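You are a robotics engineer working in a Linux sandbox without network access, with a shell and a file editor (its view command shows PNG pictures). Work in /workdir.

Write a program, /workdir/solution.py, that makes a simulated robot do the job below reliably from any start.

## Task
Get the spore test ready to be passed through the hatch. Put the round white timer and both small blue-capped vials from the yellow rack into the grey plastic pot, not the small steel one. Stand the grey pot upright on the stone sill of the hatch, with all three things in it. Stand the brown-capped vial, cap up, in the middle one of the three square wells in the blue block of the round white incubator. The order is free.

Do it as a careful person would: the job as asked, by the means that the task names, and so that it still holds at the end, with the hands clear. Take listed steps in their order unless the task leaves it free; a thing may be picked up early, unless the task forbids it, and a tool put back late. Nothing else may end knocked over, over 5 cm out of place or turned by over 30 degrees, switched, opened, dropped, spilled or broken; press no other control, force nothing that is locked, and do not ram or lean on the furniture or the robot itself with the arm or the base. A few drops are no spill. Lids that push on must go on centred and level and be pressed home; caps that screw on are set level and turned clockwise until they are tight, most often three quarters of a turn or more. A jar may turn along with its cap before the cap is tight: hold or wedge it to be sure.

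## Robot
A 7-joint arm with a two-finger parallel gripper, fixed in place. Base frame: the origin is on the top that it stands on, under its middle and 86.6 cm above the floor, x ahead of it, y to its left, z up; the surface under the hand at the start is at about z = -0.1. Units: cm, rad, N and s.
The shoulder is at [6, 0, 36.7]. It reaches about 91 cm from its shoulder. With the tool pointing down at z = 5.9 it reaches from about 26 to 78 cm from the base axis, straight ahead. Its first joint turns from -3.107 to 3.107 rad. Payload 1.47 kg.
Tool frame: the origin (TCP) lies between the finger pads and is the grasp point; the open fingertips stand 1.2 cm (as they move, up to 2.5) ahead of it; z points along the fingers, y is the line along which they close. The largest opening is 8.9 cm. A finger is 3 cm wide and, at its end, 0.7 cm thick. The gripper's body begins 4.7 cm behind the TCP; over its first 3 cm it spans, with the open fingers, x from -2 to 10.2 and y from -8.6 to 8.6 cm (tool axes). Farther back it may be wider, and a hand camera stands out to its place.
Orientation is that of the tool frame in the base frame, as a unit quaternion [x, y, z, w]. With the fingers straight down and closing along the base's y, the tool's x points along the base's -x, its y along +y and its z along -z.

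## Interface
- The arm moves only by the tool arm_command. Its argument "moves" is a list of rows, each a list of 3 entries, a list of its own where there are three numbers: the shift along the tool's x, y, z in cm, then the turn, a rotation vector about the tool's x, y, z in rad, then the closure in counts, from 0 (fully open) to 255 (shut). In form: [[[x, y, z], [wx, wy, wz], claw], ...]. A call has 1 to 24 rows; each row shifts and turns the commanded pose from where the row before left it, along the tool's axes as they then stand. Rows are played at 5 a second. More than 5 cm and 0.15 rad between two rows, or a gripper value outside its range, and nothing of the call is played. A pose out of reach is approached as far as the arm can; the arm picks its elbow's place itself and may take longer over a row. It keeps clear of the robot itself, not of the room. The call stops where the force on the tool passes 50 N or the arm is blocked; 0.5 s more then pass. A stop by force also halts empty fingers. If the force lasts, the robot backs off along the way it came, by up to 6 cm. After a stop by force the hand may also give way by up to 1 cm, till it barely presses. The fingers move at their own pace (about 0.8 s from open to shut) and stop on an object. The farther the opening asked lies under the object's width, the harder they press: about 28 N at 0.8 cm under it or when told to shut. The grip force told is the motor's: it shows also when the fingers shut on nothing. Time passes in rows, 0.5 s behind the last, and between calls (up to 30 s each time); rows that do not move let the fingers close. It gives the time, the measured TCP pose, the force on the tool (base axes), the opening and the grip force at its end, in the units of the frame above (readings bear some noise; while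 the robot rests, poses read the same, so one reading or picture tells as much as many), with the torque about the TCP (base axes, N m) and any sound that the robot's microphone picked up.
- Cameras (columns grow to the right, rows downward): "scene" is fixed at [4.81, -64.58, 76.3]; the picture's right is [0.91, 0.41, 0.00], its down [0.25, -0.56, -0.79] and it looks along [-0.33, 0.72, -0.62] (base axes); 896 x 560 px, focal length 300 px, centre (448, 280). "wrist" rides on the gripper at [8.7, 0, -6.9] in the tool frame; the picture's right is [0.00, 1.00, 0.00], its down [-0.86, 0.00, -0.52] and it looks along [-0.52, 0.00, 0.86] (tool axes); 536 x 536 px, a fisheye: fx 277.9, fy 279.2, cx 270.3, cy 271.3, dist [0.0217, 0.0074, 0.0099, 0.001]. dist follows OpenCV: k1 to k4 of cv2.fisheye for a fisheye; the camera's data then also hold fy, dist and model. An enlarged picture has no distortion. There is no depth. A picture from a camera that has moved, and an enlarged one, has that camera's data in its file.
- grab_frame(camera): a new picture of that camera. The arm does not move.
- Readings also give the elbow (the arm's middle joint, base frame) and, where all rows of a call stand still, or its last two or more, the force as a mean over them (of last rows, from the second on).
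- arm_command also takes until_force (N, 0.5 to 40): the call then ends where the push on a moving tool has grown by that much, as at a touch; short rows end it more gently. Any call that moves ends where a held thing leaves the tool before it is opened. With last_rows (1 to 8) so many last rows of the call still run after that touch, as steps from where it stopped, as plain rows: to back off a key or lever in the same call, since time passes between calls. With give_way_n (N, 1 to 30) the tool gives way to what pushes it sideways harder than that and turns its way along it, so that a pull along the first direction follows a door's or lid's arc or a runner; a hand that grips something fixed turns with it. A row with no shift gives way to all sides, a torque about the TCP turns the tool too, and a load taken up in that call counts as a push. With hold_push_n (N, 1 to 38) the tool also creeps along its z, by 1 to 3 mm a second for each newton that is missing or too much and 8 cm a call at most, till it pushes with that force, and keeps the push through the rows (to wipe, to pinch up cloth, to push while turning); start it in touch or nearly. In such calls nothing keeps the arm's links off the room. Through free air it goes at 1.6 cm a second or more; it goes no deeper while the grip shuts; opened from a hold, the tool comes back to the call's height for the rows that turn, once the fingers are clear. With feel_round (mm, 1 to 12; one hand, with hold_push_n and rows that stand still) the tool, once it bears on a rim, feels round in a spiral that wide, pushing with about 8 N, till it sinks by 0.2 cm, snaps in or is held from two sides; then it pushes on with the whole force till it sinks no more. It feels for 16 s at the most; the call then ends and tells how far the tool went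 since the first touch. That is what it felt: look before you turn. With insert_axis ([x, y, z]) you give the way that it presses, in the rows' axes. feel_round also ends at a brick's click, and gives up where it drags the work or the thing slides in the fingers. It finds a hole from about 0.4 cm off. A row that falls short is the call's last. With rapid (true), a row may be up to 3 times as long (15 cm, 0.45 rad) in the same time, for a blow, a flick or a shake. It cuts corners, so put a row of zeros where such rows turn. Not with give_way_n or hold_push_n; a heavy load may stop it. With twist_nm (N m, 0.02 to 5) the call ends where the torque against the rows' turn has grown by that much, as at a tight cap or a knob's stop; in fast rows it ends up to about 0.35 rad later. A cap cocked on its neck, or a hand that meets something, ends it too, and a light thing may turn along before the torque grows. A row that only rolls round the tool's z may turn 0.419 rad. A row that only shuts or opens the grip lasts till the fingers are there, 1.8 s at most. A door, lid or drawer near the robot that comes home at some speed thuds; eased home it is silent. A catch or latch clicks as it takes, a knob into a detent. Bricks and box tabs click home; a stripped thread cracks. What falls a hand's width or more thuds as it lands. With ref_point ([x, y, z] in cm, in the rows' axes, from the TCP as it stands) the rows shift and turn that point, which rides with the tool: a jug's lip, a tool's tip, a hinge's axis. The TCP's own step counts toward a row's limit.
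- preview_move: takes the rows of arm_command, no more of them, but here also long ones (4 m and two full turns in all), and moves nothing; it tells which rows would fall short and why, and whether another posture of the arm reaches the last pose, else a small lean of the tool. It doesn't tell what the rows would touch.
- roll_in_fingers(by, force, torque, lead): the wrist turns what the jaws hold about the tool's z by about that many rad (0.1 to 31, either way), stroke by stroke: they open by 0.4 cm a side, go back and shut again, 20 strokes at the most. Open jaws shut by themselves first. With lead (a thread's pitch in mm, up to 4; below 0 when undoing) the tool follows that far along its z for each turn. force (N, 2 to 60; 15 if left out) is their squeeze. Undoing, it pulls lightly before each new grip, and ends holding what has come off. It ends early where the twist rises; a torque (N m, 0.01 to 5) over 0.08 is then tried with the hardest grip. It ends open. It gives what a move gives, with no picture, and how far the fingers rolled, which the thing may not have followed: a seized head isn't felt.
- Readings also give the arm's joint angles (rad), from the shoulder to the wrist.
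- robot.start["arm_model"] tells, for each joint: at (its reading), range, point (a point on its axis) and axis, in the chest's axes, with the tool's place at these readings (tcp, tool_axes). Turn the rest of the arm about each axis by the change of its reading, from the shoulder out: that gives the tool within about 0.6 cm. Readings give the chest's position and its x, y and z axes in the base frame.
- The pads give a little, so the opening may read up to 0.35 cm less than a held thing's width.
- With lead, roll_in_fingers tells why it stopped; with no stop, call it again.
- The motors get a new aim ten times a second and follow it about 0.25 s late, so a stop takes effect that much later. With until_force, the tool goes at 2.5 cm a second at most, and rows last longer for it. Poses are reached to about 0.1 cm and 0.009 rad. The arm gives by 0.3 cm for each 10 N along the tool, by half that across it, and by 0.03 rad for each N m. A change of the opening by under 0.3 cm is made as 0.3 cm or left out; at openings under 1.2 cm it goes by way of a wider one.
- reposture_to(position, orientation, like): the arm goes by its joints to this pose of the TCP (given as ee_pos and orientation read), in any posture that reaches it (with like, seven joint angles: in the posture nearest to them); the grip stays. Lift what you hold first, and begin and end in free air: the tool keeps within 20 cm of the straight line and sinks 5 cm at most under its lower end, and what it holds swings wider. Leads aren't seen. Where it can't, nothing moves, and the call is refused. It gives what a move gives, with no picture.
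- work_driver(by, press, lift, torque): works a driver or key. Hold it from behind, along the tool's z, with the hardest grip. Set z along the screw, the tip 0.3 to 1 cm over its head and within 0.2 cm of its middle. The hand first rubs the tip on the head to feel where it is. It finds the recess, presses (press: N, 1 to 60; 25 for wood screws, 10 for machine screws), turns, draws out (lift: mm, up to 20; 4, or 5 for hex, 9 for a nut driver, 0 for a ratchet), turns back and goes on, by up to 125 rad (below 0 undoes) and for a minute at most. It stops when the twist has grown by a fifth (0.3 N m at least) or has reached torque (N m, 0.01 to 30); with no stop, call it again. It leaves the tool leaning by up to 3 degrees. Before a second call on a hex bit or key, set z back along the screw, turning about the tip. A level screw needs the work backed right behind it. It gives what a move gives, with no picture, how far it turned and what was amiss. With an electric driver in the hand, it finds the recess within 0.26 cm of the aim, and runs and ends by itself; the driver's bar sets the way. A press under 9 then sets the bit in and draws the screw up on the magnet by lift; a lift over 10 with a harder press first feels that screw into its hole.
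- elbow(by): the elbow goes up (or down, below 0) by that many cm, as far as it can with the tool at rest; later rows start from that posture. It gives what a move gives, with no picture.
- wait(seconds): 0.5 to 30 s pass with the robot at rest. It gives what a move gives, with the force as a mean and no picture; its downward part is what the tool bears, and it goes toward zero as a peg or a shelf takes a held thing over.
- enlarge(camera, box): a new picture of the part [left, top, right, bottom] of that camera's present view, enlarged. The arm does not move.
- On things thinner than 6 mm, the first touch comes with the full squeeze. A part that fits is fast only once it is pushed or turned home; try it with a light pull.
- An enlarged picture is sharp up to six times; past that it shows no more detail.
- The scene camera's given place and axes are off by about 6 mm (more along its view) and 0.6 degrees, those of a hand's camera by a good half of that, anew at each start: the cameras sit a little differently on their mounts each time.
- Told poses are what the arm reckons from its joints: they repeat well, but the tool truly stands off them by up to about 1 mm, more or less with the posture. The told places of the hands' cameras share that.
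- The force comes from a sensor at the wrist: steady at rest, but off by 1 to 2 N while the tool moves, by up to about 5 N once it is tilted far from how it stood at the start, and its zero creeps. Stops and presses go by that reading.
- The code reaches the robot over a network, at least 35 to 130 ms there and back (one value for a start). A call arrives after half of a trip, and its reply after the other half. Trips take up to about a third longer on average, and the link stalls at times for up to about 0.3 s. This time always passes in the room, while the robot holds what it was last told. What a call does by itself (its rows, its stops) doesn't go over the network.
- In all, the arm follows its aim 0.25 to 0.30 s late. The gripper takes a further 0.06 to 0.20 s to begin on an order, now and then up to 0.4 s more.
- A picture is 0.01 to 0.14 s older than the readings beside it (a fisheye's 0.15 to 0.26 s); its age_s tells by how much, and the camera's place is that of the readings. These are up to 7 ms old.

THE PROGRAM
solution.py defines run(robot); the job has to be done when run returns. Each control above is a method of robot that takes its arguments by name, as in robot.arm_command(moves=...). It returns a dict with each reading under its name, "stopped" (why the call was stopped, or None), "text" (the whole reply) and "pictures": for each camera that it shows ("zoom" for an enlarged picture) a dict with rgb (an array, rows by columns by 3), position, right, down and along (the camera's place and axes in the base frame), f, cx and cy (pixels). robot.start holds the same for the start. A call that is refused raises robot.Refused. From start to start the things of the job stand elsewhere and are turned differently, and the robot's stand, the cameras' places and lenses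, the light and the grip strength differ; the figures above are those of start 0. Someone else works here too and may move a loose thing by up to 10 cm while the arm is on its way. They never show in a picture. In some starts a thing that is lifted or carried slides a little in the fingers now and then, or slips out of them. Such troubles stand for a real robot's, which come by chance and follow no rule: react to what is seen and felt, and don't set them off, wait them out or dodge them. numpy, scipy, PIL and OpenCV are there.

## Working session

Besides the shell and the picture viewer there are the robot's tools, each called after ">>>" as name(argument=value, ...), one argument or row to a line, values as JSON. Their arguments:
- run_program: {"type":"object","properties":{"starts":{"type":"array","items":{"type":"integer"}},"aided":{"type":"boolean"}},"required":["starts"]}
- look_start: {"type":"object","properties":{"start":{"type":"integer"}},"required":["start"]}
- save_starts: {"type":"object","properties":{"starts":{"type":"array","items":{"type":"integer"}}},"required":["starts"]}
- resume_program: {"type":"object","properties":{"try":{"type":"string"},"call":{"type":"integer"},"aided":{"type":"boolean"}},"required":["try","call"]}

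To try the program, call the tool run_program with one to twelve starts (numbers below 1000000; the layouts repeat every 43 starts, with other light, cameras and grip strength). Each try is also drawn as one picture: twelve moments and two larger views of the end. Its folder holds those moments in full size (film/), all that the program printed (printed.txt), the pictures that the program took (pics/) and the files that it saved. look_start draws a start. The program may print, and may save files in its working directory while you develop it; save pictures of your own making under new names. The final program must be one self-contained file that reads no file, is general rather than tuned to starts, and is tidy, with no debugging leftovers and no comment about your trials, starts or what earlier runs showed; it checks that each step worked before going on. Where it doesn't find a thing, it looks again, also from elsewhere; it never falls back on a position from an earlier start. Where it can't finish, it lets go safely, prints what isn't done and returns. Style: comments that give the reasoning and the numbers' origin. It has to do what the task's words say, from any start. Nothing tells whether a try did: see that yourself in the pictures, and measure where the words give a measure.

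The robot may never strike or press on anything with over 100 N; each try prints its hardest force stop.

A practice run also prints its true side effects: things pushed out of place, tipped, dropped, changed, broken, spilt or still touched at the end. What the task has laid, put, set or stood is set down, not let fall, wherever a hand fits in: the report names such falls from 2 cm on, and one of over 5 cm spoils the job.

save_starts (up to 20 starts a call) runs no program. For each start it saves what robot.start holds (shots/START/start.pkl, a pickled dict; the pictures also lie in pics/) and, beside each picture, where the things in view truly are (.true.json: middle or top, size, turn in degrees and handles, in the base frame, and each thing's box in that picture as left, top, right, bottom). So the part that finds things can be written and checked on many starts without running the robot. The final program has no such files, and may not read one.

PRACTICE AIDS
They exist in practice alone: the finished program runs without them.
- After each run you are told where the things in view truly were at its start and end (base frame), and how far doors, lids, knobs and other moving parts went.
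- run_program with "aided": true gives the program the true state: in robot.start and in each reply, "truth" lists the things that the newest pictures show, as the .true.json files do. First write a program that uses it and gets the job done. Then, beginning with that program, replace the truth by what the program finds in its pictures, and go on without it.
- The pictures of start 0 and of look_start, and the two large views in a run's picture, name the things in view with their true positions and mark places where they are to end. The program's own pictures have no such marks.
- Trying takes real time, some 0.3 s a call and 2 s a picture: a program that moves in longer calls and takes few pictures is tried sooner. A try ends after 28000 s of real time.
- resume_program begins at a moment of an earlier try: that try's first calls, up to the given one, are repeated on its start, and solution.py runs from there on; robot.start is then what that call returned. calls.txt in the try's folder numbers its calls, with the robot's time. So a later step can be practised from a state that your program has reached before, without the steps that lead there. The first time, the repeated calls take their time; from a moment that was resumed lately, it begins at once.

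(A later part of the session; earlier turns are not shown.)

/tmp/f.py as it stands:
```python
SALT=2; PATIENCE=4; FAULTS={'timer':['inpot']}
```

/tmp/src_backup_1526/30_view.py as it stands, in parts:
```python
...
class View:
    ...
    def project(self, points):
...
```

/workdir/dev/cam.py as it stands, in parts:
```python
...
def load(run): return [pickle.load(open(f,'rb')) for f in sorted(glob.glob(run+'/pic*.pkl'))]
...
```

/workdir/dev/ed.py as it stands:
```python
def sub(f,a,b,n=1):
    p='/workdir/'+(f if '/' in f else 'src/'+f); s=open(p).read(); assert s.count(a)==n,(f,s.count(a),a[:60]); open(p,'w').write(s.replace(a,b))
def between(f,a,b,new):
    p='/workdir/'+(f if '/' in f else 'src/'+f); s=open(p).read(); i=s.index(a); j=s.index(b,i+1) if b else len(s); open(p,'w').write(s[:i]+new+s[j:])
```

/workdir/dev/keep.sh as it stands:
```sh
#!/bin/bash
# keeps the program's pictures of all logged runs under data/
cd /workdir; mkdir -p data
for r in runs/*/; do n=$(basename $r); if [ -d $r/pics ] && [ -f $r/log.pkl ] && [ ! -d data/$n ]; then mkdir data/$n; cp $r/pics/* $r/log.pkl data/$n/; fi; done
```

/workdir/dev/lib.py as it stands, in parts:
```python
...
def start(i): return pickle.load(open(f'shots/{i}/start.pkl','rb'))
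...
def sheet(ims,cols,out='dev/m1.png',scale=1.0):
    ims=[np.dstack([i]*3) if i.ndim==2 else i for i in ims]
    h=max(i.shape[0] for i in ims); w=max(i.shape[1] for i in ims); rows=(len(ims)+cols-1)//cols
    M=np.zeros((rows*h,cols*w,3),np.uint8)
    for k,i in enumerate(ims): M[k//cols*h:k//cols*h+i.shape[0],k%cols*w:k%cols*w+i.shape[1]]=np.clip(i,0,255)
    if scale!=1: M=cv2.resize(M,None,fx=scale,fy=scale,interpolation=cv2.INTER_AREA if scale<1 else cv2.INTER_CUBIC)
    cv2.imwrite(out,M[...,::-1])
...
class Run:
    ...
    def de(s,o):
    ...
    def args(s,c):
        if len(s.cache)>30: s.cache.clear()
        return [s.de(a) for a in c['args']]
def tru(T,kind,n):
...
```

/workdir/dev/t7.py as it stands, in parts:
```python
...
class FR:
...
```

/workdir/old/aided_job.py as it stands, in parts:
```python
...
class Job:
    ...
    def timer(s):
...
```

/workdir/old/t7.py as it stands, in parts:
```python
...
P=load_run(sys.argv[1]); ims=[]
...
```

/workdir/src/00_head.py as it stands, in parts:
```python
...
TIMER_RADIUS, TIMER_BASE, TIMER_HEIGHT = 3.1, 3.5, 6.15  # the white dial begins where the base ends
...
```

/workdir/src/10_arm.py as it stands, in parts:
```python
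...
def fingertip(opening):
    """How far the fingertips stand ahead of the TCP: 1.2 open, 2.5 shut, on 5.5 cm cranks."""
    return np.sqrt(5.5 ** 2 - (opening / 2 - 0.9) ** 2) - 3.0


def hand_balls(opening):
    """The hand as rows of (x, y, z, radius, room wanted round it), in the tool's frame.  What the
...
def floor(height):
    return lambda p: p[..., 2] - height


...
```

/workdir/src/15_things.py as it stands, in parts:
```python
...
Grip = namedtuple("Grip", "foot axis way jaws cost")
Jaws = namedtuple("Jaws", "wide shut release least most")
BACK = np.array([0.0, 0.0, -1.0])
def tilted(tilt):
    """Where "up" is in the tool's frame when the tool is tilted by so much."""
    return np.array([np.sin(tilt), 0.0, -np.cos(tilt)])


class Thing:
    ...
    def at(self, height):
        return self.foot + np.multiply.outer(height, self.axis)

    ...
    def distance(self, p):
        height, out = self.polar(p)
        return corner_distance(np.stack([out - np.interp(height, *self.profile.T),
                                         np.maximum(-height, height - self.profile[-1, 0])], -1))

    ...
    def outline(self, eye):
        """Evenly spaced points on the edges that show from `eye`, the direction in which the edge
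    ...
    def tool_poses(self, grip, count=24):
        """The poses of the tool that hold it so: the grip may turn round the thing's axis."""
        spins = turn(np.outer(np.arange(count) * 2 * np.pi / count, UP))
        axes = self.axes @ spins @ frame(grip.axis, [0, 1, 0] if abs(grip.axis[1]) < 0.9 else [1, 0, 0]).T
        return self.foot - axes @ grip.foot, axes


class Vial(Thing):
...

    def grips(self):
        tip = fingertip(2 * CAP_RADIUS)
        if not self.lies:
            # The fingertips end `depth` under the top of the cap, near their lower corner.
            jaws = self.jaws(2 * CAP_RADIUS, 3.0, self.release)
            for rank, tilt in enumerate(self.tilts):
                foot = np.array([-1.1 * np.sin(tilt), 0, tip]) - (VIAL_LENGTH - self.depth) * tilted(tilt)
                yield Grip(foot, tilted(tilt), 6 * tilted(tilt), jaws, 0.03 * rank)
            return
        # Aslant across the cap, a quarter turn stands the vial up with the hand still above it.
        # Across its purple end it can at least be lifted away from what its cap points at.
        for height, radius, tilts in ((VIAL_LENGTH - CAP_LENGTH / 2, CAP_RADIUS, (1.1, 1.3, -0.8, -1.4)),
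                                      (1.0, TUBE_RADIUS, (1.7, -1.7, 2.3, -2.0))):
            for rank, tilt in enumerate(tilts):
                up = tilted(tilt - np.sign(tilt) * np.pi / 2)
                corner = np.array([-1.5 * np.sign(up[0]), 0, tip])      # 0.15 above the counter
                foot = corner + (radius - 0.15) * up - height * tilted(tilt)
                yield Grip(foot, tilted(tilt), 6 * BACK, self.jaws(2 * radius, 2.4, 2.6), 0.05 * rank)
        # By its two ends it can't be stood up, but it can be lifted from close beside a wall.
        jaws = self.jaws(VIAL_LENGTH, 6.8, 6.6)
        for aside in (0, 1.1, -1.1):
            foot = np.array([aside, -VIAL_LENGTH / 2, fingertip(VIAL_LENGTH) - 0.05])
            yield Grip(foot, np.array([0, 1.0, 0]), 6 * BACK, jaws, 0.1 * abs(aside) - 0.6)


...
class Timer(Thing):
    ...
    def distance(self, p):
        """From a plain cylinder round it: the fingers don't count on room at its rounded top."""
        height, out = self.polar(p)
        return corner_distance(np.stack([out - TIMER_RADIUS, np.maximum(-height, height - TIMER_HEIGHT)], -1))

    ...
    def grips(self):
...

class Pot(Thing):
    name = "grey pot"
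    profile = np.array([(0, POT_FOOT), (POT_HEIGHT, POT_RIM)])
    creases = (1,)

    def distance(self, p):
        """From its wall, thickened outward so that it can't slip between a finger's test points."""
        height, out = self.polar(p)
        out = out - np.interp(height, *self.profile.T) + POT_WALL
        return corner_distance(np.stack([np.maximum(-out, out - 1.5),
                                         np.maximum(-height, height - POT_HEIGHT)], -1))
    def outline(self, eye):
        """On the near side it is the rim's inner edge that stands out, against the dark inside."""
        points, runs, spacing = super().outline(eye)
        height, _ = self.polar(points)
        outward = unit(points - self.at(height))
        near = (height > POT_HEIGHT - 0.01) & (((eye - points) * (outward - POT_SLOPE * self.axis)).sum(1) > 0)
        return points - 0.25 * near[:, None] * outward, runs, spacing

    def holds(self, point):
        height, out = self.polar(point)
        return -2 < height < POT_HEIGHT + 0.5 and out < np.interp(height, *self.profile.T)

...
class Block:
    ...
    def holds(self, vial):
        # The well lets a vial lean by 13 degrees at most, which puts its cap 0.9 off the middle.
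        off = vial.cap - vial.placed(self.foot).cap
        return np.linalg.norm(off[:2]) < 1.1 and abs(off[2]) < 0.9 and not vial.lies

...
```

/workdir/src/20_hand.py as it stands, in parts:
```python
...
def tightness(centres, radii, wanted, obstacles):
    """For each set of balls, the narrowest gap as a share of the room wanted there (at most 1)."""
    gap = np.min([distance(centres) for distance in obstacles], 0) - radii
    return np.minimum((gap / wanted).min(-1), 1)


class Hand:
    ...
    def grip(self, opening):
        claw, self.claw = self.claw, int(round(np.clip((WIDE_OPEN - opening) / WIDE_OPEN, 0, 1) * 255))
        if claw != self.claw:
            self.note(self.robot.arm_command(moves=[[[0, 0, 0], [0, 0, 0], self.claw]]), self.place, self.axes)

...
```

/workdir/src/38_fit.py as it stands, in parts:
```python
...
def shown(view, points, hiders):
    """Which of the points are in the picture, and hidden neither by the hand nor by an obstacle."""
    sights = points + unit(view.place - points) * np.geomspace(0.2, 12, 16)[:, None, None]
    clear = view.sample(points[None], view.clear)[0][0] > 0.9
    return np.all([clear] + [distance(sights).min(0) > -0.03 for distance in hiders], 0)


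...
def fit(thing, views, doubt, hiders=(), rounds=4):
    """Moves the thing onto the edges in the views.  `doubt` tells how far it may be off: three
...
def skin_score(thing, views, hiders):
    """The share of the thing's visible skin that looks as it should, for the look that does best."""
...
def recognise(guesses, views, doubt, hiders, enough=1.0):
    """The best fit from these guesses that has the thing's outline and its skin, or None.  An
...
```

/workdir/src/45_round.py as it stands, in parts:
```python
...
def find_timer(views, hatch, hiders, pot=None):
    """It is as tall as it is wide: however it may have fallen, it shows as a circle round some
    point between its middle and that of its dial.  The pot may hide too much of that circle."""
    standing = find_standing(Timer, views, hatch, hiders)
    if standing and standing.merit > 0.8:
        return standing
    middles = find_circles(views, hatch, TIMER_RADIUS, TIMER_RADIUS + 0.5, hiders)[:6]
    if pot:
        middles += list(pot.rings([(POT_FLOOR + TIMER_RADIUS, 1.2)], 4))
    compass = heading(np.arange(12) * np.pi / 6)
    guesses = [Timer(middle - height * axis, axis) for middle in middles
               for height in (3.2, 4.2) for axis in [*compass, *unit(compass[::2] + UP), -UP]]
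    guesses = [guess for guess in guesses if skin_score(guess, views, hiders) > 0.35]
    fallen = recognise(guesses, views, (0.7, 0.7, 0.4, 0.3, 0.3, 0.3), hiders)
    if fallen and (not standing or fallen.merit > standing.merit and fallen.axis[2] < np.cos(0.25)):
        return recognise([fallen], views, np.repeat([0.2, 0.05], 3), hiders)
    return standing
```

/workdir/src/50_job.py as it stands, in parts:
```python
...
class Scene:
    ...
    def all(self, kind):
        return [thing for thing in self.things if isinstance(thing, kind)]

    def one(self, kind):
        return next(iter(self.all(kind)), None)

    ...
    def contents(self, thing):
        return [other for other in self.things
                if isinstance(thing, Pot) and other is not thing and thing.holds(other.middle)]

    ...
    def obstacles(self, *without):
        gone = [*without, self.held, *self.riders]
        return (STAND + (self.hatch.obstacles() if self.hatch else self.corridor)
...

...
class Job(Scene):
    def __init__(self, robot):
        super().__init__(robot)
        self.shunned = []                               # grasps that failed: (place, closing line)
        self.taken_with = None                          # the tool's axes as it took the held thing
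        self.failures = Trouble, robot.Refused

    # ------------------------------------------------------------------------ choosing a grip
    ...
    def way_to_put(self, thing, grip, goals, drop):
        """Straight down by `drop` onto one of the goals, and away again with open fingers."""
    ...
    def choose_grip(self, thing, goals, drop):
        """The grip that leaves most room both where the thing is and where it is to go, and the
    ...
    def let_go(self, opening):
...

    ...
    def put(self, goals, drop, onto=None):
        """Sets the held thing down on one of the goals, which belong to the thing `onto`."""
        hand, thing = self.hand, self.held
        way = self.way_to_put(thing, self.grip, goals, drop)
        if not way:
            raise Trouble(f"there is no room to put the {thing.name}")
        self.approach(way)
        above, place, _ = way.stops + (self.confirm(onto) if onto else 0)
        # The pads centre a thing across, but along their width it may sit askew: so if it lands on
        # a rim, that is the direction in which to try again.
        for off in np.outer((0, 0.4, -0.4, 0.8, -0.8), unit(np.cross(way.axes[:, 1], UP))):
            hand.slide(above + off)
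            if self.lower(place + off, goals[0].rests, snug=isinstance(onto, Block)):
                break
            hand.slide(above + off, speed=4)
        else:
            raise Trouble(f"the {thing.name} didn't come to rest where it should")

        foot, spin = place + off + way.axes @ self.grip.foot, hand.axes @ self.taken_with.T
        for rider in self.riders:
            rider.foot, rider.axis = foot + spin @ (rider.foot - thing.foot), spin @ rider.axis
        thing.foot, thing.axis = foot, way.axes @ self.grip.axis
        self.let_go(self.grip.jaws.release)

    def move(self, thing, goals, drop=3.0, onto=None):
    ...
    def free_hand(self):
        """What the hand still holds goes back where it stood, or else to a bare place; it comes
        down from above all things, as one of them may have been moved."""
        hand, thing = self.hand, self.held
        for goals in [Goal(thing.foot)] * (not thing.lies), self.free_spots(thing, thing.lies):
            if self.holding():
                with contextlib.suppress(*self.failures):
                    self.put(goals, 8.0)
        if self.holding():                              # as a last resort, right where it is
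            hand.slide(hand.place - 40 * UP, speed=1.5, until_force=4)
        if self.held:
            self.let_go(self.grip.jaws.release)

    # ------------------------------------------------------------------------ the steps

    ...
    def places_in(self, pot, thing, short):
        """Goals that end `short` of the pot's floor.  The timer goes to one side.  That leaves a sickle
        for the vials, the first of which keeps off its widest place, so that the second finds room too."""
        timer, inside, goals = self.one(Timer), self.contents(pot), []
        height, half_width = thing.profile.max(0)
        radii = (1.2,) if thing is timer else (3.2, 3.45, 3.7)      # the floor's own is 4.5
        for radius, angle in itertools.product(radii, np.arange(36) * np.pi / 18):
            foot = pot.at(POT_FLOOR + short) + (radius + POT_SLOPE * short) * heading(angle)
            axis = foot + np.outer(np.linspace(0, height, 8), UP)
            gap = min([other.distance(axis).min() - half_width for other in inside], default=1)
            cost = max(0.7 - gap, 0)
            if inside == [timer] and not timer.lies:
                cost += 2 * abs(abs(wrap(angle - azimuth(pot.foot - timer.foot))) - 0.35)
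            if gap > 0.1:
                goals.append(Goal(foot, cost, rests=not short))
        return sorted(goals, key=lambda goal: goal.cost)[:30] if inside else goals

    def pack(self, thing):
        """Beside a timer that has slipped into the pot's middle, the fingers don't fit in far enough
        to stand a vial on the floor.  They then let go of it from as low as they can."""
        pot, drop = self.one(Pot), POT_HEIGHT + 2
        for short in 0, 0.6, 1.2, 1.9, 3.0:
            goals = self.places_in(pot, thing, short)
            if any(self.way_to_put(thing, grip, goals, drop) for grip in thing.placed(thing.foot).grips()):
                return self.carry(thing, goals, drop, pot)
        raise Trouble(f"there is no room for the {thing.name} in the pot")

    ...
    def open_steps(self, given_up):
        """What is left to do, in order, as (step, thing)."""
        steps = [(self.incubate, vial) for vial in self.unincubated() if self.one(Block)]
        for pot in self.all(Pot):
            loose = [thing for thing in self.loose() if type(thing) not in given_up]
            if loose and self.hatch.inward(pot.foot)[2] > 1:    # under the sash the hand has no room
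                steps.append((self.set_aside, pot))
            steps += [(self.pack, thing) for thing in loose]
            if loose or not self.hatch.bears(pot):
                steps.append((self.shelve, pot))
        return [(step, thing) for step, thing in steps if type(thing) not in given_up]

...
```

```bash
cd /workdir && cat > /tmp/v.py <<'E'
exec(open('/workdir/dev/lib.py').read())
ims=[]
for r,ks in (('030_start25',(29,47,63)),('030_start31',(4,))):
  R=Run(r)
  for k in ks:
    c=R.calls[k]; views,hatch,hiders=R.args(c)[:3]; t=tru(c['truth'],Timer,'kitchen timer'); x=R.de(c['result'])
    f,s=fit(t,views,(0.3,0.3,0.3,0.1,0.1,0.1),hiders)
    print(k,len(views),'axis',t.axis,'found',x.middle-t.middle,x.axis,round(x.merit,2),'from truth %.2f skin %.2f'%(s,skin_score(f,views,hiders)))
    if k==29:
        for v in views[-2:]:
            im=v.rgb.copy()
            for o,col in ((x,(255,0,0)),(f,(0,255,0))):
                for p in v.project(o.outline(v.place)[0]): cv2.circle(im,tuple(int(q) for q in p),1,col,-1)
            ims.append(cv2.resize(cv2.getRectSubPix(im,(220,220),tuple(map(float,v.project(t.middle)))),(400,400)))
sheet(ims,2,'dev/m2.png')
E
OMP_NUM_THREADS=1 python /tmp/v.py
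```

```text
29 10 axis [ 0.35 -0.93  0.  ] found [ 0.89 -2.11 -0.47] [-0.35  0.83  0.43] 0.74 from truth 0.71 skin 0.37
47 10 axis [ 0.35 -0.93  0.  ] found [ 1.09 -2.44 -0.28] [-0.43  0.87  0.24] 0.74 from truth 0.71 skin 0.37
63 6 axis [ 0.66 -0.75  0.  ] found [-1.48 -1.77 -0.49] [0. 0. 1.] 0.71 from truth 0.59 skin 0.61
4 6 axis [0. 0. 1.] found [-1.06 -0.84  0.12] [0.55 0.43 0.71] 0.78 from truth 0.53 skin 1.00
```

View /workdir/dev/m2.png

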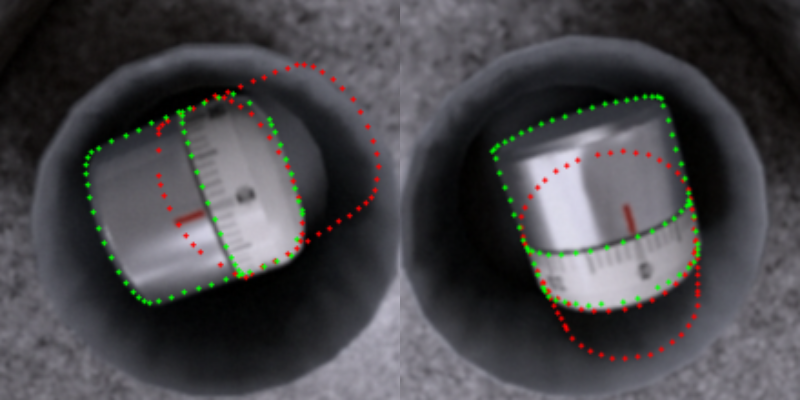

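```bash
cd /workdir && python - <<'E'
import sys; sys.path.insert(0,'dev')
from ed import *
between('45_round.py','    guesses = [guess for guess in guesses if skin',None,'''    # The dial's side bears a scale and may lie in the shade, so a plain outline does without white.
    guesses, enough = [guess for guess in guesses if skin_score(guess, views, hiders) > 0.25], 0.62
    fallen = recognise(guesses, views, (0.7, 0.7, 0.4, 0.3, 0.3, 0.3), hiders, enough)
    if fallen and (not standing or fallen.merit > standing.merit and fallen.axis[2] < np.cos(0.25)):
        return recognise([fallen], views, np.repeat([0.2, 0.05], 3), hiders, enough)
    return standing
''')
between('15_things.py','''    def grips(self):
        tip, jaws = fingertip(2 * TIMER_RADIUS)''','''

class Pot(''','''    def grips(self):
        """Wide open fingers forgive more; only narrow ones get at it in the pot."""
        yield from self.grips_with(Jaws(8.0, 0, 6.8, 5.6, 6.7), 0)
        yield from self.grips_with(Jaws(6.8, 0, 6.8, 5.6, 6.7), 1.5)

    def grips_with(self, jaws, cost):
        tip = fingertip(2 * TIMER_RADIUS)
        if not self.lies:
            # The pads reach down onto the base, so that they don't turn the dial.  The timer sits off
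            # their middle: it can then stand at one side of the pot while they stay clear of that.
            for tilt, aside in [*itertools.product((0, 0.2, -0.2, -0.35), (0.7, -0.7)), (-0.7, 0.7), (0.7, -0.7)]:
                height = 2.0 + 1.5 * abs(np.sin(tilt)) + aside * np.sin(tilt)
                foot = np.array([aside, 0, tip]) - height * tilted(tilt)
                yield Grip(foot, tilted(tilt), 7.5 * tilted(tilt), jaws, cost + 0.6 * abs(tilt))
            return
        # Like a vial: aslant across the base, for a quarter turn; else square across it, or by its two ends.
        for tilt in (1.0, 0.7, -0.6, -2.2, np.pi / 2, -np.pi / 2):
            yield Grip(np.array([0, 0, tip - 0.5]) - 1.9 * tilted(tilt), tilted(tilt), 8 * BACK, jaws, cost)
        foot = np.array([0, -TIMER_HEIGHT / 2, tip - 1.0])
        yield Grip(foot, np.array([0, 1.0, 0]), 8 * BACK, jaws, cost + 0.1)
''')
E
cat > /tmp/v.py <<'E'
__name__='x'; exec(open('/workdir/dev/t7.py').read())
for r in ('029_start90','030_start4','030_start7','030_start12','030_start20','030_start25','030_start31')[int(sys.argv[1])::2]:
    R=Run(r)
    for k,c in enumerate(R.calls):
        if c['name']=='find_timer' and R.calls[k-1]['name']!='find_standing':
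            t=tru(c['truth'],Timer,'kitchen timer'); P=tru(c['truth'],Pot,'drip pot')
            if not P.holds(t.middle): continue
            views,hatch,hiders=R.args(c)[:3]; things=[h.__self__ for h in hiders if hasattr(h,'__self__')]; pot=[x for x in things if isinstance(x,Pot)][0]
            t0=time.time(); x=find_timer(views,hatch,hiders,pot); dt=time.time()-t0
            J=Job(FR(start(int(r.split('start')[1])%43))); J.hatch=hatch; J.rack=[x for x in things if isinstance(x,Rack)][0]; J.things=[x for x in things if not isinstance(x,Rack)]+[x]
            pickle.dump((r,vars(hatch),[(type(o).__name__,vars(o)) for o in J.things+[J.rack]]),open('/tmp/case_%s.pkl'%r,'wb'))
            out=[]
            for g in x.grips():
                pl,ax=x.tool_poses(g); b=hand_balls(g.jaws.wide); out.append(0.5*tightness(pl[:,None]+b[:,:3]@ax.transpose(0,2,1),*b[:,3:].T,J.obstacles(x)).max())
            print(r,'err %.2f'%np.linalg.norm(x.middle-t.middle),x.axis,'off',(x.middle-pot.at(3.45))@x.axes,'%.0fs'%dt,np.array(out[len(out)//2:])); break
E
(OMP_NUM_THREADS=1 python /tmp/v.py 0 > /tmp/a.txt 2>&1 &  OMP_NUM_THREADS=1 python /tmp/v.py 1; wait); cat /tmp/a.txt
```

```text
030_start4 err 0.07 [0.93 0.37 0.02] off [-0.28 -0.69  1.16] 37s [-1.35 -1.65 -0.87 -0.57  0.23  0.23 -0.59]
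030_start12 err 0.13 [0.26 0.97 0.01] off [-0.35  1.16  0.44] 47s [-0.47 -0.61 -0.54 -0.48 -0.3  -0.3  -0.14]
030_start25 err 0.22 [ 0.35 -0.94  0.  ] off [-0.28  0.94 -0.12] 39s [-0.46 -0.61 -0.51 -0.64 -0.36 -0.36  0.16]
029_start90 err 0.16 [-0.86  0.51  0.  ] off [-0.33  0.02  1.4 ] 36s [-0.32 -0.58 -0.66 -0.19  0.5   0.5  -0.64]
030_start7 err 0.11 [-0.8  0.6 -0. ] off [-0.24 -0.07  0.93] 43s [-0.16 -0.56 -0.58 -0.49  0.5   0.5  -0.24]
030_start20 err 0.10 [-0.44  0.9   0.01] off [-0.27 -0.54 -0.34] 47s [-0.2  -0.53 -0.68 -0.6  -0.36 -0.36  0.14]
030_start31 err 0.22 [0. 0. 1.] off [-0.73  0.71  0.31] 1s [0.48 0.48 0.43 0.25 0.25 0.43 0.13 0.21 0.21 0.21]
```

```bash
cd /workdir && python - <<'E'
import sys; sys.path.insert(0,'dev')
from ed import *
sub('15_things.py',"""        foot = np.array([0, -TIMER_HEIGHT / 2, tip - 1.0])
        yield Grip(foot, np.array([0, 1.0, 0]), 8 * BACK, jaws, cost + 0.1)
""","""        for rank, depth in enumerate((1.0, -0.1), 1):
            foot = np.array([0, -TIMER_HEIGHT / 2, tip - depth])
            yield Grip(foot, np.array([0, 1.0, 0]), 8 * BACK, jaws, cost + 0.1 * rank)
""")
sub('50_job.py',"""        self.failures = Trouble, robot.Refused
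""","""        self.slipped = set()                            # the kinds that last left the fingers by a slip
        self.failures = Trouble, robot.Refused
""")
sub('50_job.py',"""        thing.foot, thing.axis = foot, way.axes @ self.grip.axis
""","""        thing.foot, thing.axis = foot, way.axes @ self.grip.axis
        self.slipped.discard(type(thing))
""")
sub('50_job.py',"""        if self.held:
            self.let_go(self.grip.jaws.release)
""","""        if self.held:
            self.slipped.add(type(thing))
            self.let_go(self.grip.jaws.release)
""")
sub('50_job.py',"""        timer, inside, goals = self.one(Timer), self.contents(pot), []
""","""        timer, goals = self.one(Timer), []
        inside = [other for other in self.contents(pot) if other is not thing]
""")
sub('50_job.py','''        """Beside a timer that has slipped into the pot's middle, the fingers don't fit in far enough
        to stand a vial on the floor.  They then let go of it from as low as they can."""''','''        """Beside a timer that has got into the pot's middle and had to be left there, the fingers don't
        fit in far enough to stand a vial on the floor.  They then let go of it from as low as they can."""''')
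sub('50_job.py',"""            loose = [thing for thing in self.loose() if type(thing) not in given_up]
""","""            # A timer that slipped into the pot leaves the fingers no room, so it is put in anew.
            fallen_in = [timer for timer in self.all(Timer) if Timer in self.slipped and pot.holds(timer.middle)]
            loose = [thing for thing in fallen_in + self.loose() if type(thing) not in given_up]
""")
E
cat > /tmp/v2.py <<'E'
__name__='x'; exec(open('/workdir/dev/t7.py').read())
def mk(n,d): x=object.__new__(globals()[n]); vars(x).update(d); return x
for f in sorted(glob.glob('/tmp/case_*.pkl'))[int(sys.argv[1])::2]:
    r,h,ts=pickle.load(open(f,'rb')); J=Job(FR(start(int(r.split('start')[1])%43))); J.hatch=mk('Hatch',h); *J.things,J.rack=[mk(*t) for t in ts]; out=[]; t0=time.time()
    def move(thing,goals,drop=3.0,onto=None):
        c=J.choose_grip(thing,goals,drop)
        if c:
            w=J.way_to_put(thing,c[0],goals,drop); g=goals[w.index//24]; thing.foot,thing.axis=g.foot,g.axis
        out.append(c and 'w%.1f %s %.2f'%(c[0].jaws.wide,c[0].axis,c[1].merit)); return bool(c)
    J.move=move
    try: J.pack(J.one(Timer))
    except Trouble as e: out.append(str(e))
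    print(r,out,'%.0fs'%(time.time()-t0))
E
(OMP_NUM_THREADS=1 python /tmp/v2.py 0 > /tmp/a.txt 2>&1 &  OMP_NUM_THREADS=1 python /tmp/v2.py 1; wait); cat /tmp/a.txt; dev/build.sh log "/tmp/f.py dev/inject.py"
```

```text
030_start12 ['w6.8 [0. 1. 0.] -0.07', 'w8.0 [ 0.84  0.   -0.54] 0.79', 'w8.0 [-0.2   0.   -0.98] 0.96'] 5s
030_start25 ['w8.0 [0. 1. 0.] -0.25', 'w8.0 [ 0.84  0.   -0.54] 0.91', 'w8.0 [-0.2   0.   -0.98] 0.96'] 6s
030_start4 ['w6.8 [ 1.  0. -0.] 0.16', 'w8.0 [ 0.84  0.   -0.54] 0.89', 'w8.0 [-0.2   0.   -0.98] 0.96'] 5s
029_start90 ['w8.0 [-1.  0. -0.] 0.35', 'w8.0 [ 0.84  0.   -0.54] 0.31', 'w8.0 [-0.2   0.   -0.98] 0.96'] 5s
030_start20 ['w6.8 [0. 1. 0.] 0.64', 'w8.0 [ 0.84  0.   -0.54] 0.70', 'w8.0 [-0.2   0.   -0.98] 0.97'] 6s
030_start31 ['w8.0 [ 0.  0. -1.] 0.04'] 1s
030_start7 ['w8.0 [ 1.  0. -0.] 0.16', 'w8.0 [ 0.84  0.   -0.54] 0.74', 'w8.0 [-0.2   0.   -0.98] 0.92'] 6s
1866 solution.py
```

>>> run_program(
  starts=[7,12,20,25,31],
  aided=true,
)

```text
start 7: the program ran to its end; ended at 1102 s after 555 calls; force stops 0; side effects: kitchen timer was let fall 5 cm into its place; picture: runs/031_start7/film.png
truly, at the start (base frame, cm): kitchen timer middle [13.3, -21.6, 1.3], turned 53.0 degrees; drip pot middle [37.5, 13.6, 2.6], turned 156.0 degrees; blue-capped control spore vial middle [52.7, -9.7, 3.0], turned 2.0 degrees; blue-capped processed spore vial middle [56.9, -9.5, 3.0], turned 2.0 degrees; hatch sill top [7.8, 38.6, 7.4], turned 2.0 degrees; brown-capped processed spore vial middle [48.5, -9.9, 3.0], turned 2.0 degrees; incubator middle well top [84.1, 7.6, 3.6], turned 2.0 degrees; vial rack middle [54.8, -9.6, 1.1], turned 2.0 degrees; hatch right bolt middle [47.4, 28.9, 56.8], slid to 0.0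 (shut 0.0, open 4.0); gallipot middle [60.8, 14.7, 1.8], turned 2.0 degrees
truly, at the end (base frame, cm): kitchen timer middle [30.3, 39.0, 10.9], turned 64.0 degrees; drip pot middle [30.3, 39.0, 10.4], turned 128.0 degrees; hatch sill top [7.8, 38.6, 7.4], turned 2.0 degrees; brown-capped processed spore vial middle [84.1, 7.5, 6.4], turned 22.0 degrees; incubator middle well top [84.1, 7.6, 3.6], turned 2.0 degrees; vial rack middle [54.8, -9.6, 1.1], turned 2.0 degrees; gallipot middle [60.8, 14.7, 1.8], turned 2.0 degrees
truly, parts that move: hatch right bolt slides from 0 (shut) to 40 (open) mm: 0 at the start, 0 to 0 on the way, 0 at the end; dial turns from 0 (shut) to 355 (open) degrees: 0 at the start, 0 to 1.5 on the way, 1 at the end; sealer jaw turns from 0 (shut) to 36 (open) degrees: 36 at the start, 36 to 36 on the way, 36 at the end
faults {'timer': 'inpot'}
INJECT timer inpot at [42.79 13.1  12.12] call 123
Looking again: the timer slipped out of the fingers.
   POSTURE off 201 [-0.4   0.    0.4  -0.   -0.01  0.01  0.  ]
Looking again: the fingers met something beside the timer.
Looking again: the fingers met something beside the timer.
   POSTURE off 363 [-0.41 -0.    0.41 -0.   -0.01  0.    0.01]
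Looking again: the fingers met something beside the timer.
  MISS find_tim  kitchen timer 95 none
brown 1.15 dz0.13; timer 6.19 dz8.19; dz1.71; dz1.69; dz1.71; blue- 1.25 dz1.52; blue- 1.15 dz0.10; grey  0.29 dz-0.12; end t 1102.3 calls 555 pics 132 cpu 376

start 12: the program ran to its end; ended at 1027 s after 560 calls; force stops 0; side effects: none; picture: runs/031_start12/film.png
truly, at the start (base frame, cm): kitchen timer middle [26.0, -38.4, 1.4], turned 159.0 degrees; drip pot middle [43.0, -20.7, 2.7], turned -68.0 degrees; blue-capped control spore vial middle [37.9, -37.9, 3.0], turned -43.0 degrees; blue-capped processed spore vial middle [41.0, -40.8, 3.0], turned -43.0 degrees; hatch sill top [40.7, 27.9, 7.4], turned -43.0 degrees; brown-capped processed spore vial middle [34.8, -35.1, 3.0], turned -43.0 degrees; incubator middle well top [72.3, -48.2, 3.6], turned -43.0 degrees; dial middle [26.0, -38.4, 4.4], turned to 0.0 degrees (shut 0.0, open 355.0); vial rack middle [39.4, -39.4, 1.1], turned -43.0 degrees
truly, at the end (base frame, cm): drip pot middle [57.0, 12.3, 10.5], turned -72.0 degrees; blue-capped control spore vial middle [57.9, 8.6, 10.5], turned 93.0 degrees; hatch sill top [40.7, 27.9, 7.4], turned -43.0 degrees; brown-capped processed spore vial middle [72.2, -48.2, 6.4], turned -28.0 degrees; incubator middle well top [72.3, -48.2, 3.6], turned -43.0 degrees; vial rack middle [39.4, -39.4, 1.1], turned -43.0 degrees; gallipot middle [60.9, -26.6, 1.9], turned -43.0 degrees
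truly, parts that move: dial turns from 0 (shut) to 355 (open) degrees: 0 at the start, 0 to 0.4 on the way, 0.2 at the end; sealer jaw turns from 0 (shut) to 36 (open) degrees: 36 at the start, 36 to 36 on the way, 36 at the end
faults {'timer': 'inpot'}
   ! kitchen timer moved 6.2 t=201.1 call 109 [20.2, -36.1, 1.4] 0
Looking again: the timer isn't where it was.
INJECT timer inpot at [ 45.52 -23.87  12.11] call 211
Looking again: the timer slipped out of the fingers.
  MISS find_nea take kitchen timer 53 [ 0.64  0.45 -0.16]
   [arm_command] call 319 t=595.4 stopped in row 6: the held thing left the tool; th [0.3, -0.2, 0.2] []
Looking again: lifting the timer failed (stopped in row 6: the held thing left the tool; the commanded pose is now the measured one).
brown 1.25 dz-0.10; timer 6.20 dz8.15; timer 6.20 dz-0.10; dz5.87; timer 6.15 dz-0.03; timer 6.12 dz0.52; blue- 1.25 dz0.61; blue- 1.25 dz0.64; grey  0.72 dz-0.04; end t 1026.7 calls 560 pics 130 cpu 242

start 20: the program ran to its end; ended at 834 s after 459 calls; force stops 0; side effects: none; picture: runs/031_start20/film.png
truly, at the start (base frame, cm): kitchen timer middle [13.3, -24.9, 1.4], turned 25.0 degrees; drip pot middle [33.9, -0.8, 2.7], turned 70.0 degrees; blue-capped control spore vial middle [34.7, -38.0, 3.1], turned -46.0 degrees; blue-capped processed spore vial middle [37.6, -41.0, 3.1], turned -46.0 degrees; hatch sill top [41.2, 27.6, 7.5], turned -46.0 degrees; brown-capped processed spore vial middle [31.8, -34.9, 3.1], turned -46.0 degrees; incubator middle well top [68.4, -50.1, 3.7], turned -46.0 degrees; dial middle [13.3, -24.9, 4.4], turned to 0.0 degrees (shut 0.0, open 355.0); vial rack middle [36.1, -39.5, 1.2], turned -46.0 degrees
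truly, at the end (base frame, cm): kitchen timer middle [54.8, 12.0, 9.6], turned 32.0 degrees; drip pot middle [55.9, 11.0, 10.5], turned 45.0 degrees; hatch sill top [41.2, 27.6, 7.5], turned -46.0 degrees; brown-capped processed spore vial middle [68.5, -50.2, 6.5], turned 162.0 degrees; incubator middle well top [68.4, -50.1, 3.7], turned -46.0 degrees; vial rack middle [36.1, -39.5, 1.2], turned -46.0 degrees; gallipot middle [58.3, -28.0, 1.9], turned -46.0 degrees
truly, parts that move: dial turns from 0 (shut) to 355 (open) degrees: 0 at the start, 0 to 0.3 on the way, 0 at the end; sealer jaw turns from 0 (shut) to 36 (open) degrees: 36 at the start, 36 to 36 on the way, 36 at the end
faults {'timer': 'inpot'}
   ! kitchen timer moved 8.4 t=202.9 call 108 [10.0, -17.2, 1.4] 0
Looking again: the timer isn't where it was.
INJECT timer inpot at [38.53 -3.43 12.23] call 209
   ! drip pot moved 2.4 t=383.4 call 210 [35.6, -2.5, 2.7] 0
Looking again: the timer slipped out of the fingers.
brown 1.18 dz-0.08; timer 6.19 dz8.28; timer 6.27 dz0.39; timer 6.19 R317 dz-0.00; timer 6.19 dz0.16; blue- 1.25 dz0.02; blue- 1.25 dz0.56; grey  0.68 dz-0.08; end t 833.7 calls 458 pics 106 cpu 156

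start 25: the program ran to its end; ended at 681 s after 389 calls; force stops 0; side effects: none; picture: runs/031_start25/film.png
truly, at the start (base frame, cm): kitchen timer middle [25.3, -5.1, 1.4], turned -153.0 degrees; drip pot middle [44.5, -2.8, 2.7], turned -59.0 degrees; blue-capped control spore vial middle [43.3, -35.1, 3.1], turned -42.0 degrees; blue-capped processed spore vial middle [46.4, -37.9, 3.1], turned -42.0 degrees; hatch sill top [44.8, 30.8, 7.5], turned -42.0 degrees; brown-capped processed spore vial middle [40.1, -32.3, 3.1], turned -42.0 degrees; incubator middle well top [77.8, -44.7, 3.7], turned -42.0 degrees; vial rack middle [44.8, -36.5, 1.2], turned -42.0 degrees
truly, at the end (base frame, cm): drip pot middle [61.5, 15.0, 10.5], turned -121.0 degrees; blue-capped control spore vial middle [63.7, 13.8, 10.7], turned -104.0 degrees; hatch sill top [44.8, 30.8, 7.5], turned -42.0 degrees; brown-capped processed spore vial middle [77.7, -44.7, 6.5], turned -27.0 degrees; incubator middle well top [77.8, -44.7, 3.7], turned -42.0 degrees; vial rack middle [44.8, -36.5, 1.2], turned -42.0 degrees; gallipot middle [66.1, -23.3, 1.9], turned -42.0 degrees
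truly, parts that move: dial turns from 0 (shut) to 355 (open) degrees: 0 at the start, 0 to 0.4 on the way, 0.1 at the end; sealer jaw turns from 0 (shut) to 36 (open) degrees: 36 at the start, 36 to 36 on the way, 36 at the end
faults {'timer': 'inpot'}
INJECT timer inpot at [43.23  0.02 12.26] call 127
   ! drip pot moved 1.5 t=224.7 call 128 [43.8, -1.5, 2.7] 0
Looking again: the timer slipped out of the fingers.
  MISS find_tim  kitchen timer 25 [ 20.35 -81.63  -0.11]
  MISS find_tim  kitchen timer 29 [ 0.66 -1.35  0.73]
brown 1.25 dz-0.09; timer 6.14 dz8.24; timer 6.21 dz-0.17; timer 6.14 dz-0.09; timer 6.14 dz0.32; blue- 1.25 dz0.15; blue- 1.25 dz0.66; grey  0.64 dz-0.16; end t 681.1 calls 389 pics 85 cpu 135

start 31: the program ran to its end; ended at 568 s after 320 calls; force stops 0; side effects: timer was dropped, not set down; kitchen timer was let fall 7 cm into its place; picture: runs/031_start31/film.png
truly, at the start (base frame, cm): kitchen timer middle [11.9, -18.7, 1.7], turned -80.0 degrees; drip pot middle [28.7, 9.5, 3.0], turned 20.0 degrees; blue-capped control spore vial middle [48.4, -4.2, 3.4], turned 2.0 degrees; blue-capped processed spore vial middle [52.6, -4.1, 3.4], turned 2.0 degrees; hatch sill top [4.0, 44.4, 7.8], turned 2.0 degrees; brown-capped processed spore vial middle [44.2, -4.3, 3.4], turned 2.0 degrees; incubator middle well top [80.0, 12.8, 4.0], turned 2.0 degrees; hatch right bolt middle [43.5, 34.4, 57.3], slid to 0.0 (shut 0.0, open 4.0); gallipot middle [56.7, 20.1, 2.2], turned 2.0 degrees
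truly, at the end (base frame, cm): drip pot middle [26.1, 44.2, 10.8], turned -8.0 degrees; brown-capped processed spore vial middle [79.9, 12.7, 6.8], turned 17.0 degrees; incubator middle well top [80.0, 12.8, 4.0], turned 2.0 degrees; vial rack middle [50.5, -4.2, 1.5], turned 2.0 degrees; gallipot middle [56.7, 20.1, 2.2], turned 2.0 degrees
truly, parts that move: hatch right bolt slides from 0 (shut) to 40 (open) mm: 0 at the start, 0 to 0 on the way, 0 at the end; dial turns from 0 (shut) to 355 (open) degrees: 0 at the start, 0 to 0.8 on the way, 0.7 at the end; sealer jaw turns from 0 (shut) to 36 (open) degrees: 36 at the start, 36 to 36 on the way, 36 at the end
faults {'timer': 'inpot'}
  MISS find_tim  kitchen timer 4 [-1.16 -0.87  0.06]
INJECT timer inpot at [29.65 10.27 12.55] call 119
Looking again: the timer slipped out of the fingers.
  MISS find_tim  kitchen timer 54 none
brown 1.25 dz-0.25; timer 6.16 dz8.06; timer 6.20 dz0.28; blue- 1.25 dz0.06; blue- 1.25 dz0.54; grey  0.86 dz-0.13; end t 568.2 calls 320 pics 76 cpu 114
```

```bash
cd /workdir && dev/keep.sh; cat > /tmp/v.py <<'E'
exec(open('/workdir/dev/lib.py').read())
ims=[]
def draw(v,objs,c,size=260):
    im=np.uint8(255*(v.rgb/255.)**0.7)
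    for o,col in objs:
        for p in v.project(o.outline(v.place)[0]): cv2.circle(im,tuple(int(q) for q in p),1,col,-1)
    ims.append(cv2.resize(cv2.getRectSubPix(im,(size,size),tuple(map(float,v.project(c)))),(380,380)))
R=Run('031_start7')
for m in R.moves:
    if 195<m['n']<375 and m.get('stopped'):
        A=Rotation.from_quat(m['orientation']).as_matrix(); c=[c for c in R.calls if c['n']<m['n']][-1]; P=tru(c['truth'],Pot,'drip pot'); t=tru(c['truth'],Timer,'kitchen timer'); b=hand_balls(m['opening']); pts=m['ee_pos']+b[:,:3]@A.T
        d=P.distance(pts)-b[:,3]; e=t.distance(pts)-b[:,3]
        print(m['n'],m['opening'],m['ft_force'],'z',A[:,2],'timer in tool',(t.middle-m['ee_pos'])@A,t.axis@A,'rim mid',(P.at(6.02)-m['ee_pos'])@A,'gap pot %.2f'%d.min(),b[d.argmin(),:3],'gap timer %.2f'%e.min())
        if len(ims)<1: draw(R.args(c)[1][0],[(R.de(c['result']),(255,0,0))],t.middle,380)
R=Run('031_start25')
for k in (25,29):
    c=R.calls[k]; views,hatch,hiders=R.args(c)[:3]; t=tru(c['truth'],Timer,'kitchen timer'); x=R.de(c['result'])
    f,s=fit(t,views,(0.3,0.3,0.3,0.1,0.1,0.1),hiders)
    print(k,len(views),'axis',t.axis,'found',x.middle-t.middle,x.axis,round(x.merit,2),'skin %.2f'%skin_score(x,views,hiders),'from truth %.2f skin %.2f'%(s,skin_score(f,views,hiders)),[int(shown(v,x.outline(v.place)[0],hiders).sum()) for v in views])
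    v=max(views,key=lambda v:shown(v,x.outline(v.place)[0],hiders).sum()) if k==25 else views[-1]
    draw(v,((x,(255,0,0)),(f,(0,255,0))),x.middle)
sheet(ims,3,'dev/m2.png')
E
OMP_NUM_THREADS=1 python /tmp/v.py
```

```text
206 8.09 [0.5, -0.2, 0.7] z [ 0.01 -0.   -1.  ] timer in tool [-1.04 -0.11  3.25] [-1.    0.02 -0.01] rim mid [ 0.2  -0.23  0.74] gap pot 0.28 [-1.5   4.75  1.51] gap timer 1.17
287 8.09 [0.6, 0.1, 1.3] z [ 0. -0. -1.] timer in tool [-1.12  0.07  3.26] [-1.    0.01 -0.  ] rim mid [ 0.23 -0.13  0.74] gap pot 0.36 [-1.5   4.75  1.51] gap timer 1.24
368 8.09 [0.7, -0.2, 1.0] z [ 0.  0. -1.] timer in tool [-1.09  0.    3.28] [-1.    0.01 -0.  ] rim mid [0.23 0.19 0.76] gap pot 0.31 [-1.5  -4.75  1.51] gap timer 1.30
25 6 axis [ 0.43 -0.9   0.  ] found [ 20.35 -81.63  -0.11] [-0.47  0.8   0.37] 0.77 skin 0.99 from truth 0.69 skin 0.21 [0, 0, 45, 0, 0, 0]
29 13 axis [ 0.43 -0.9   0.  ] found [ 0.09 -0.16  0.01] [ 0.44 -0.9   0.  ] 0.79 skin 0.35 from truth 0.70 skin 0.35 [69, 0, 0, 60, 71, 73, 0, 0, 66, 74, 0, 0, 0]
```

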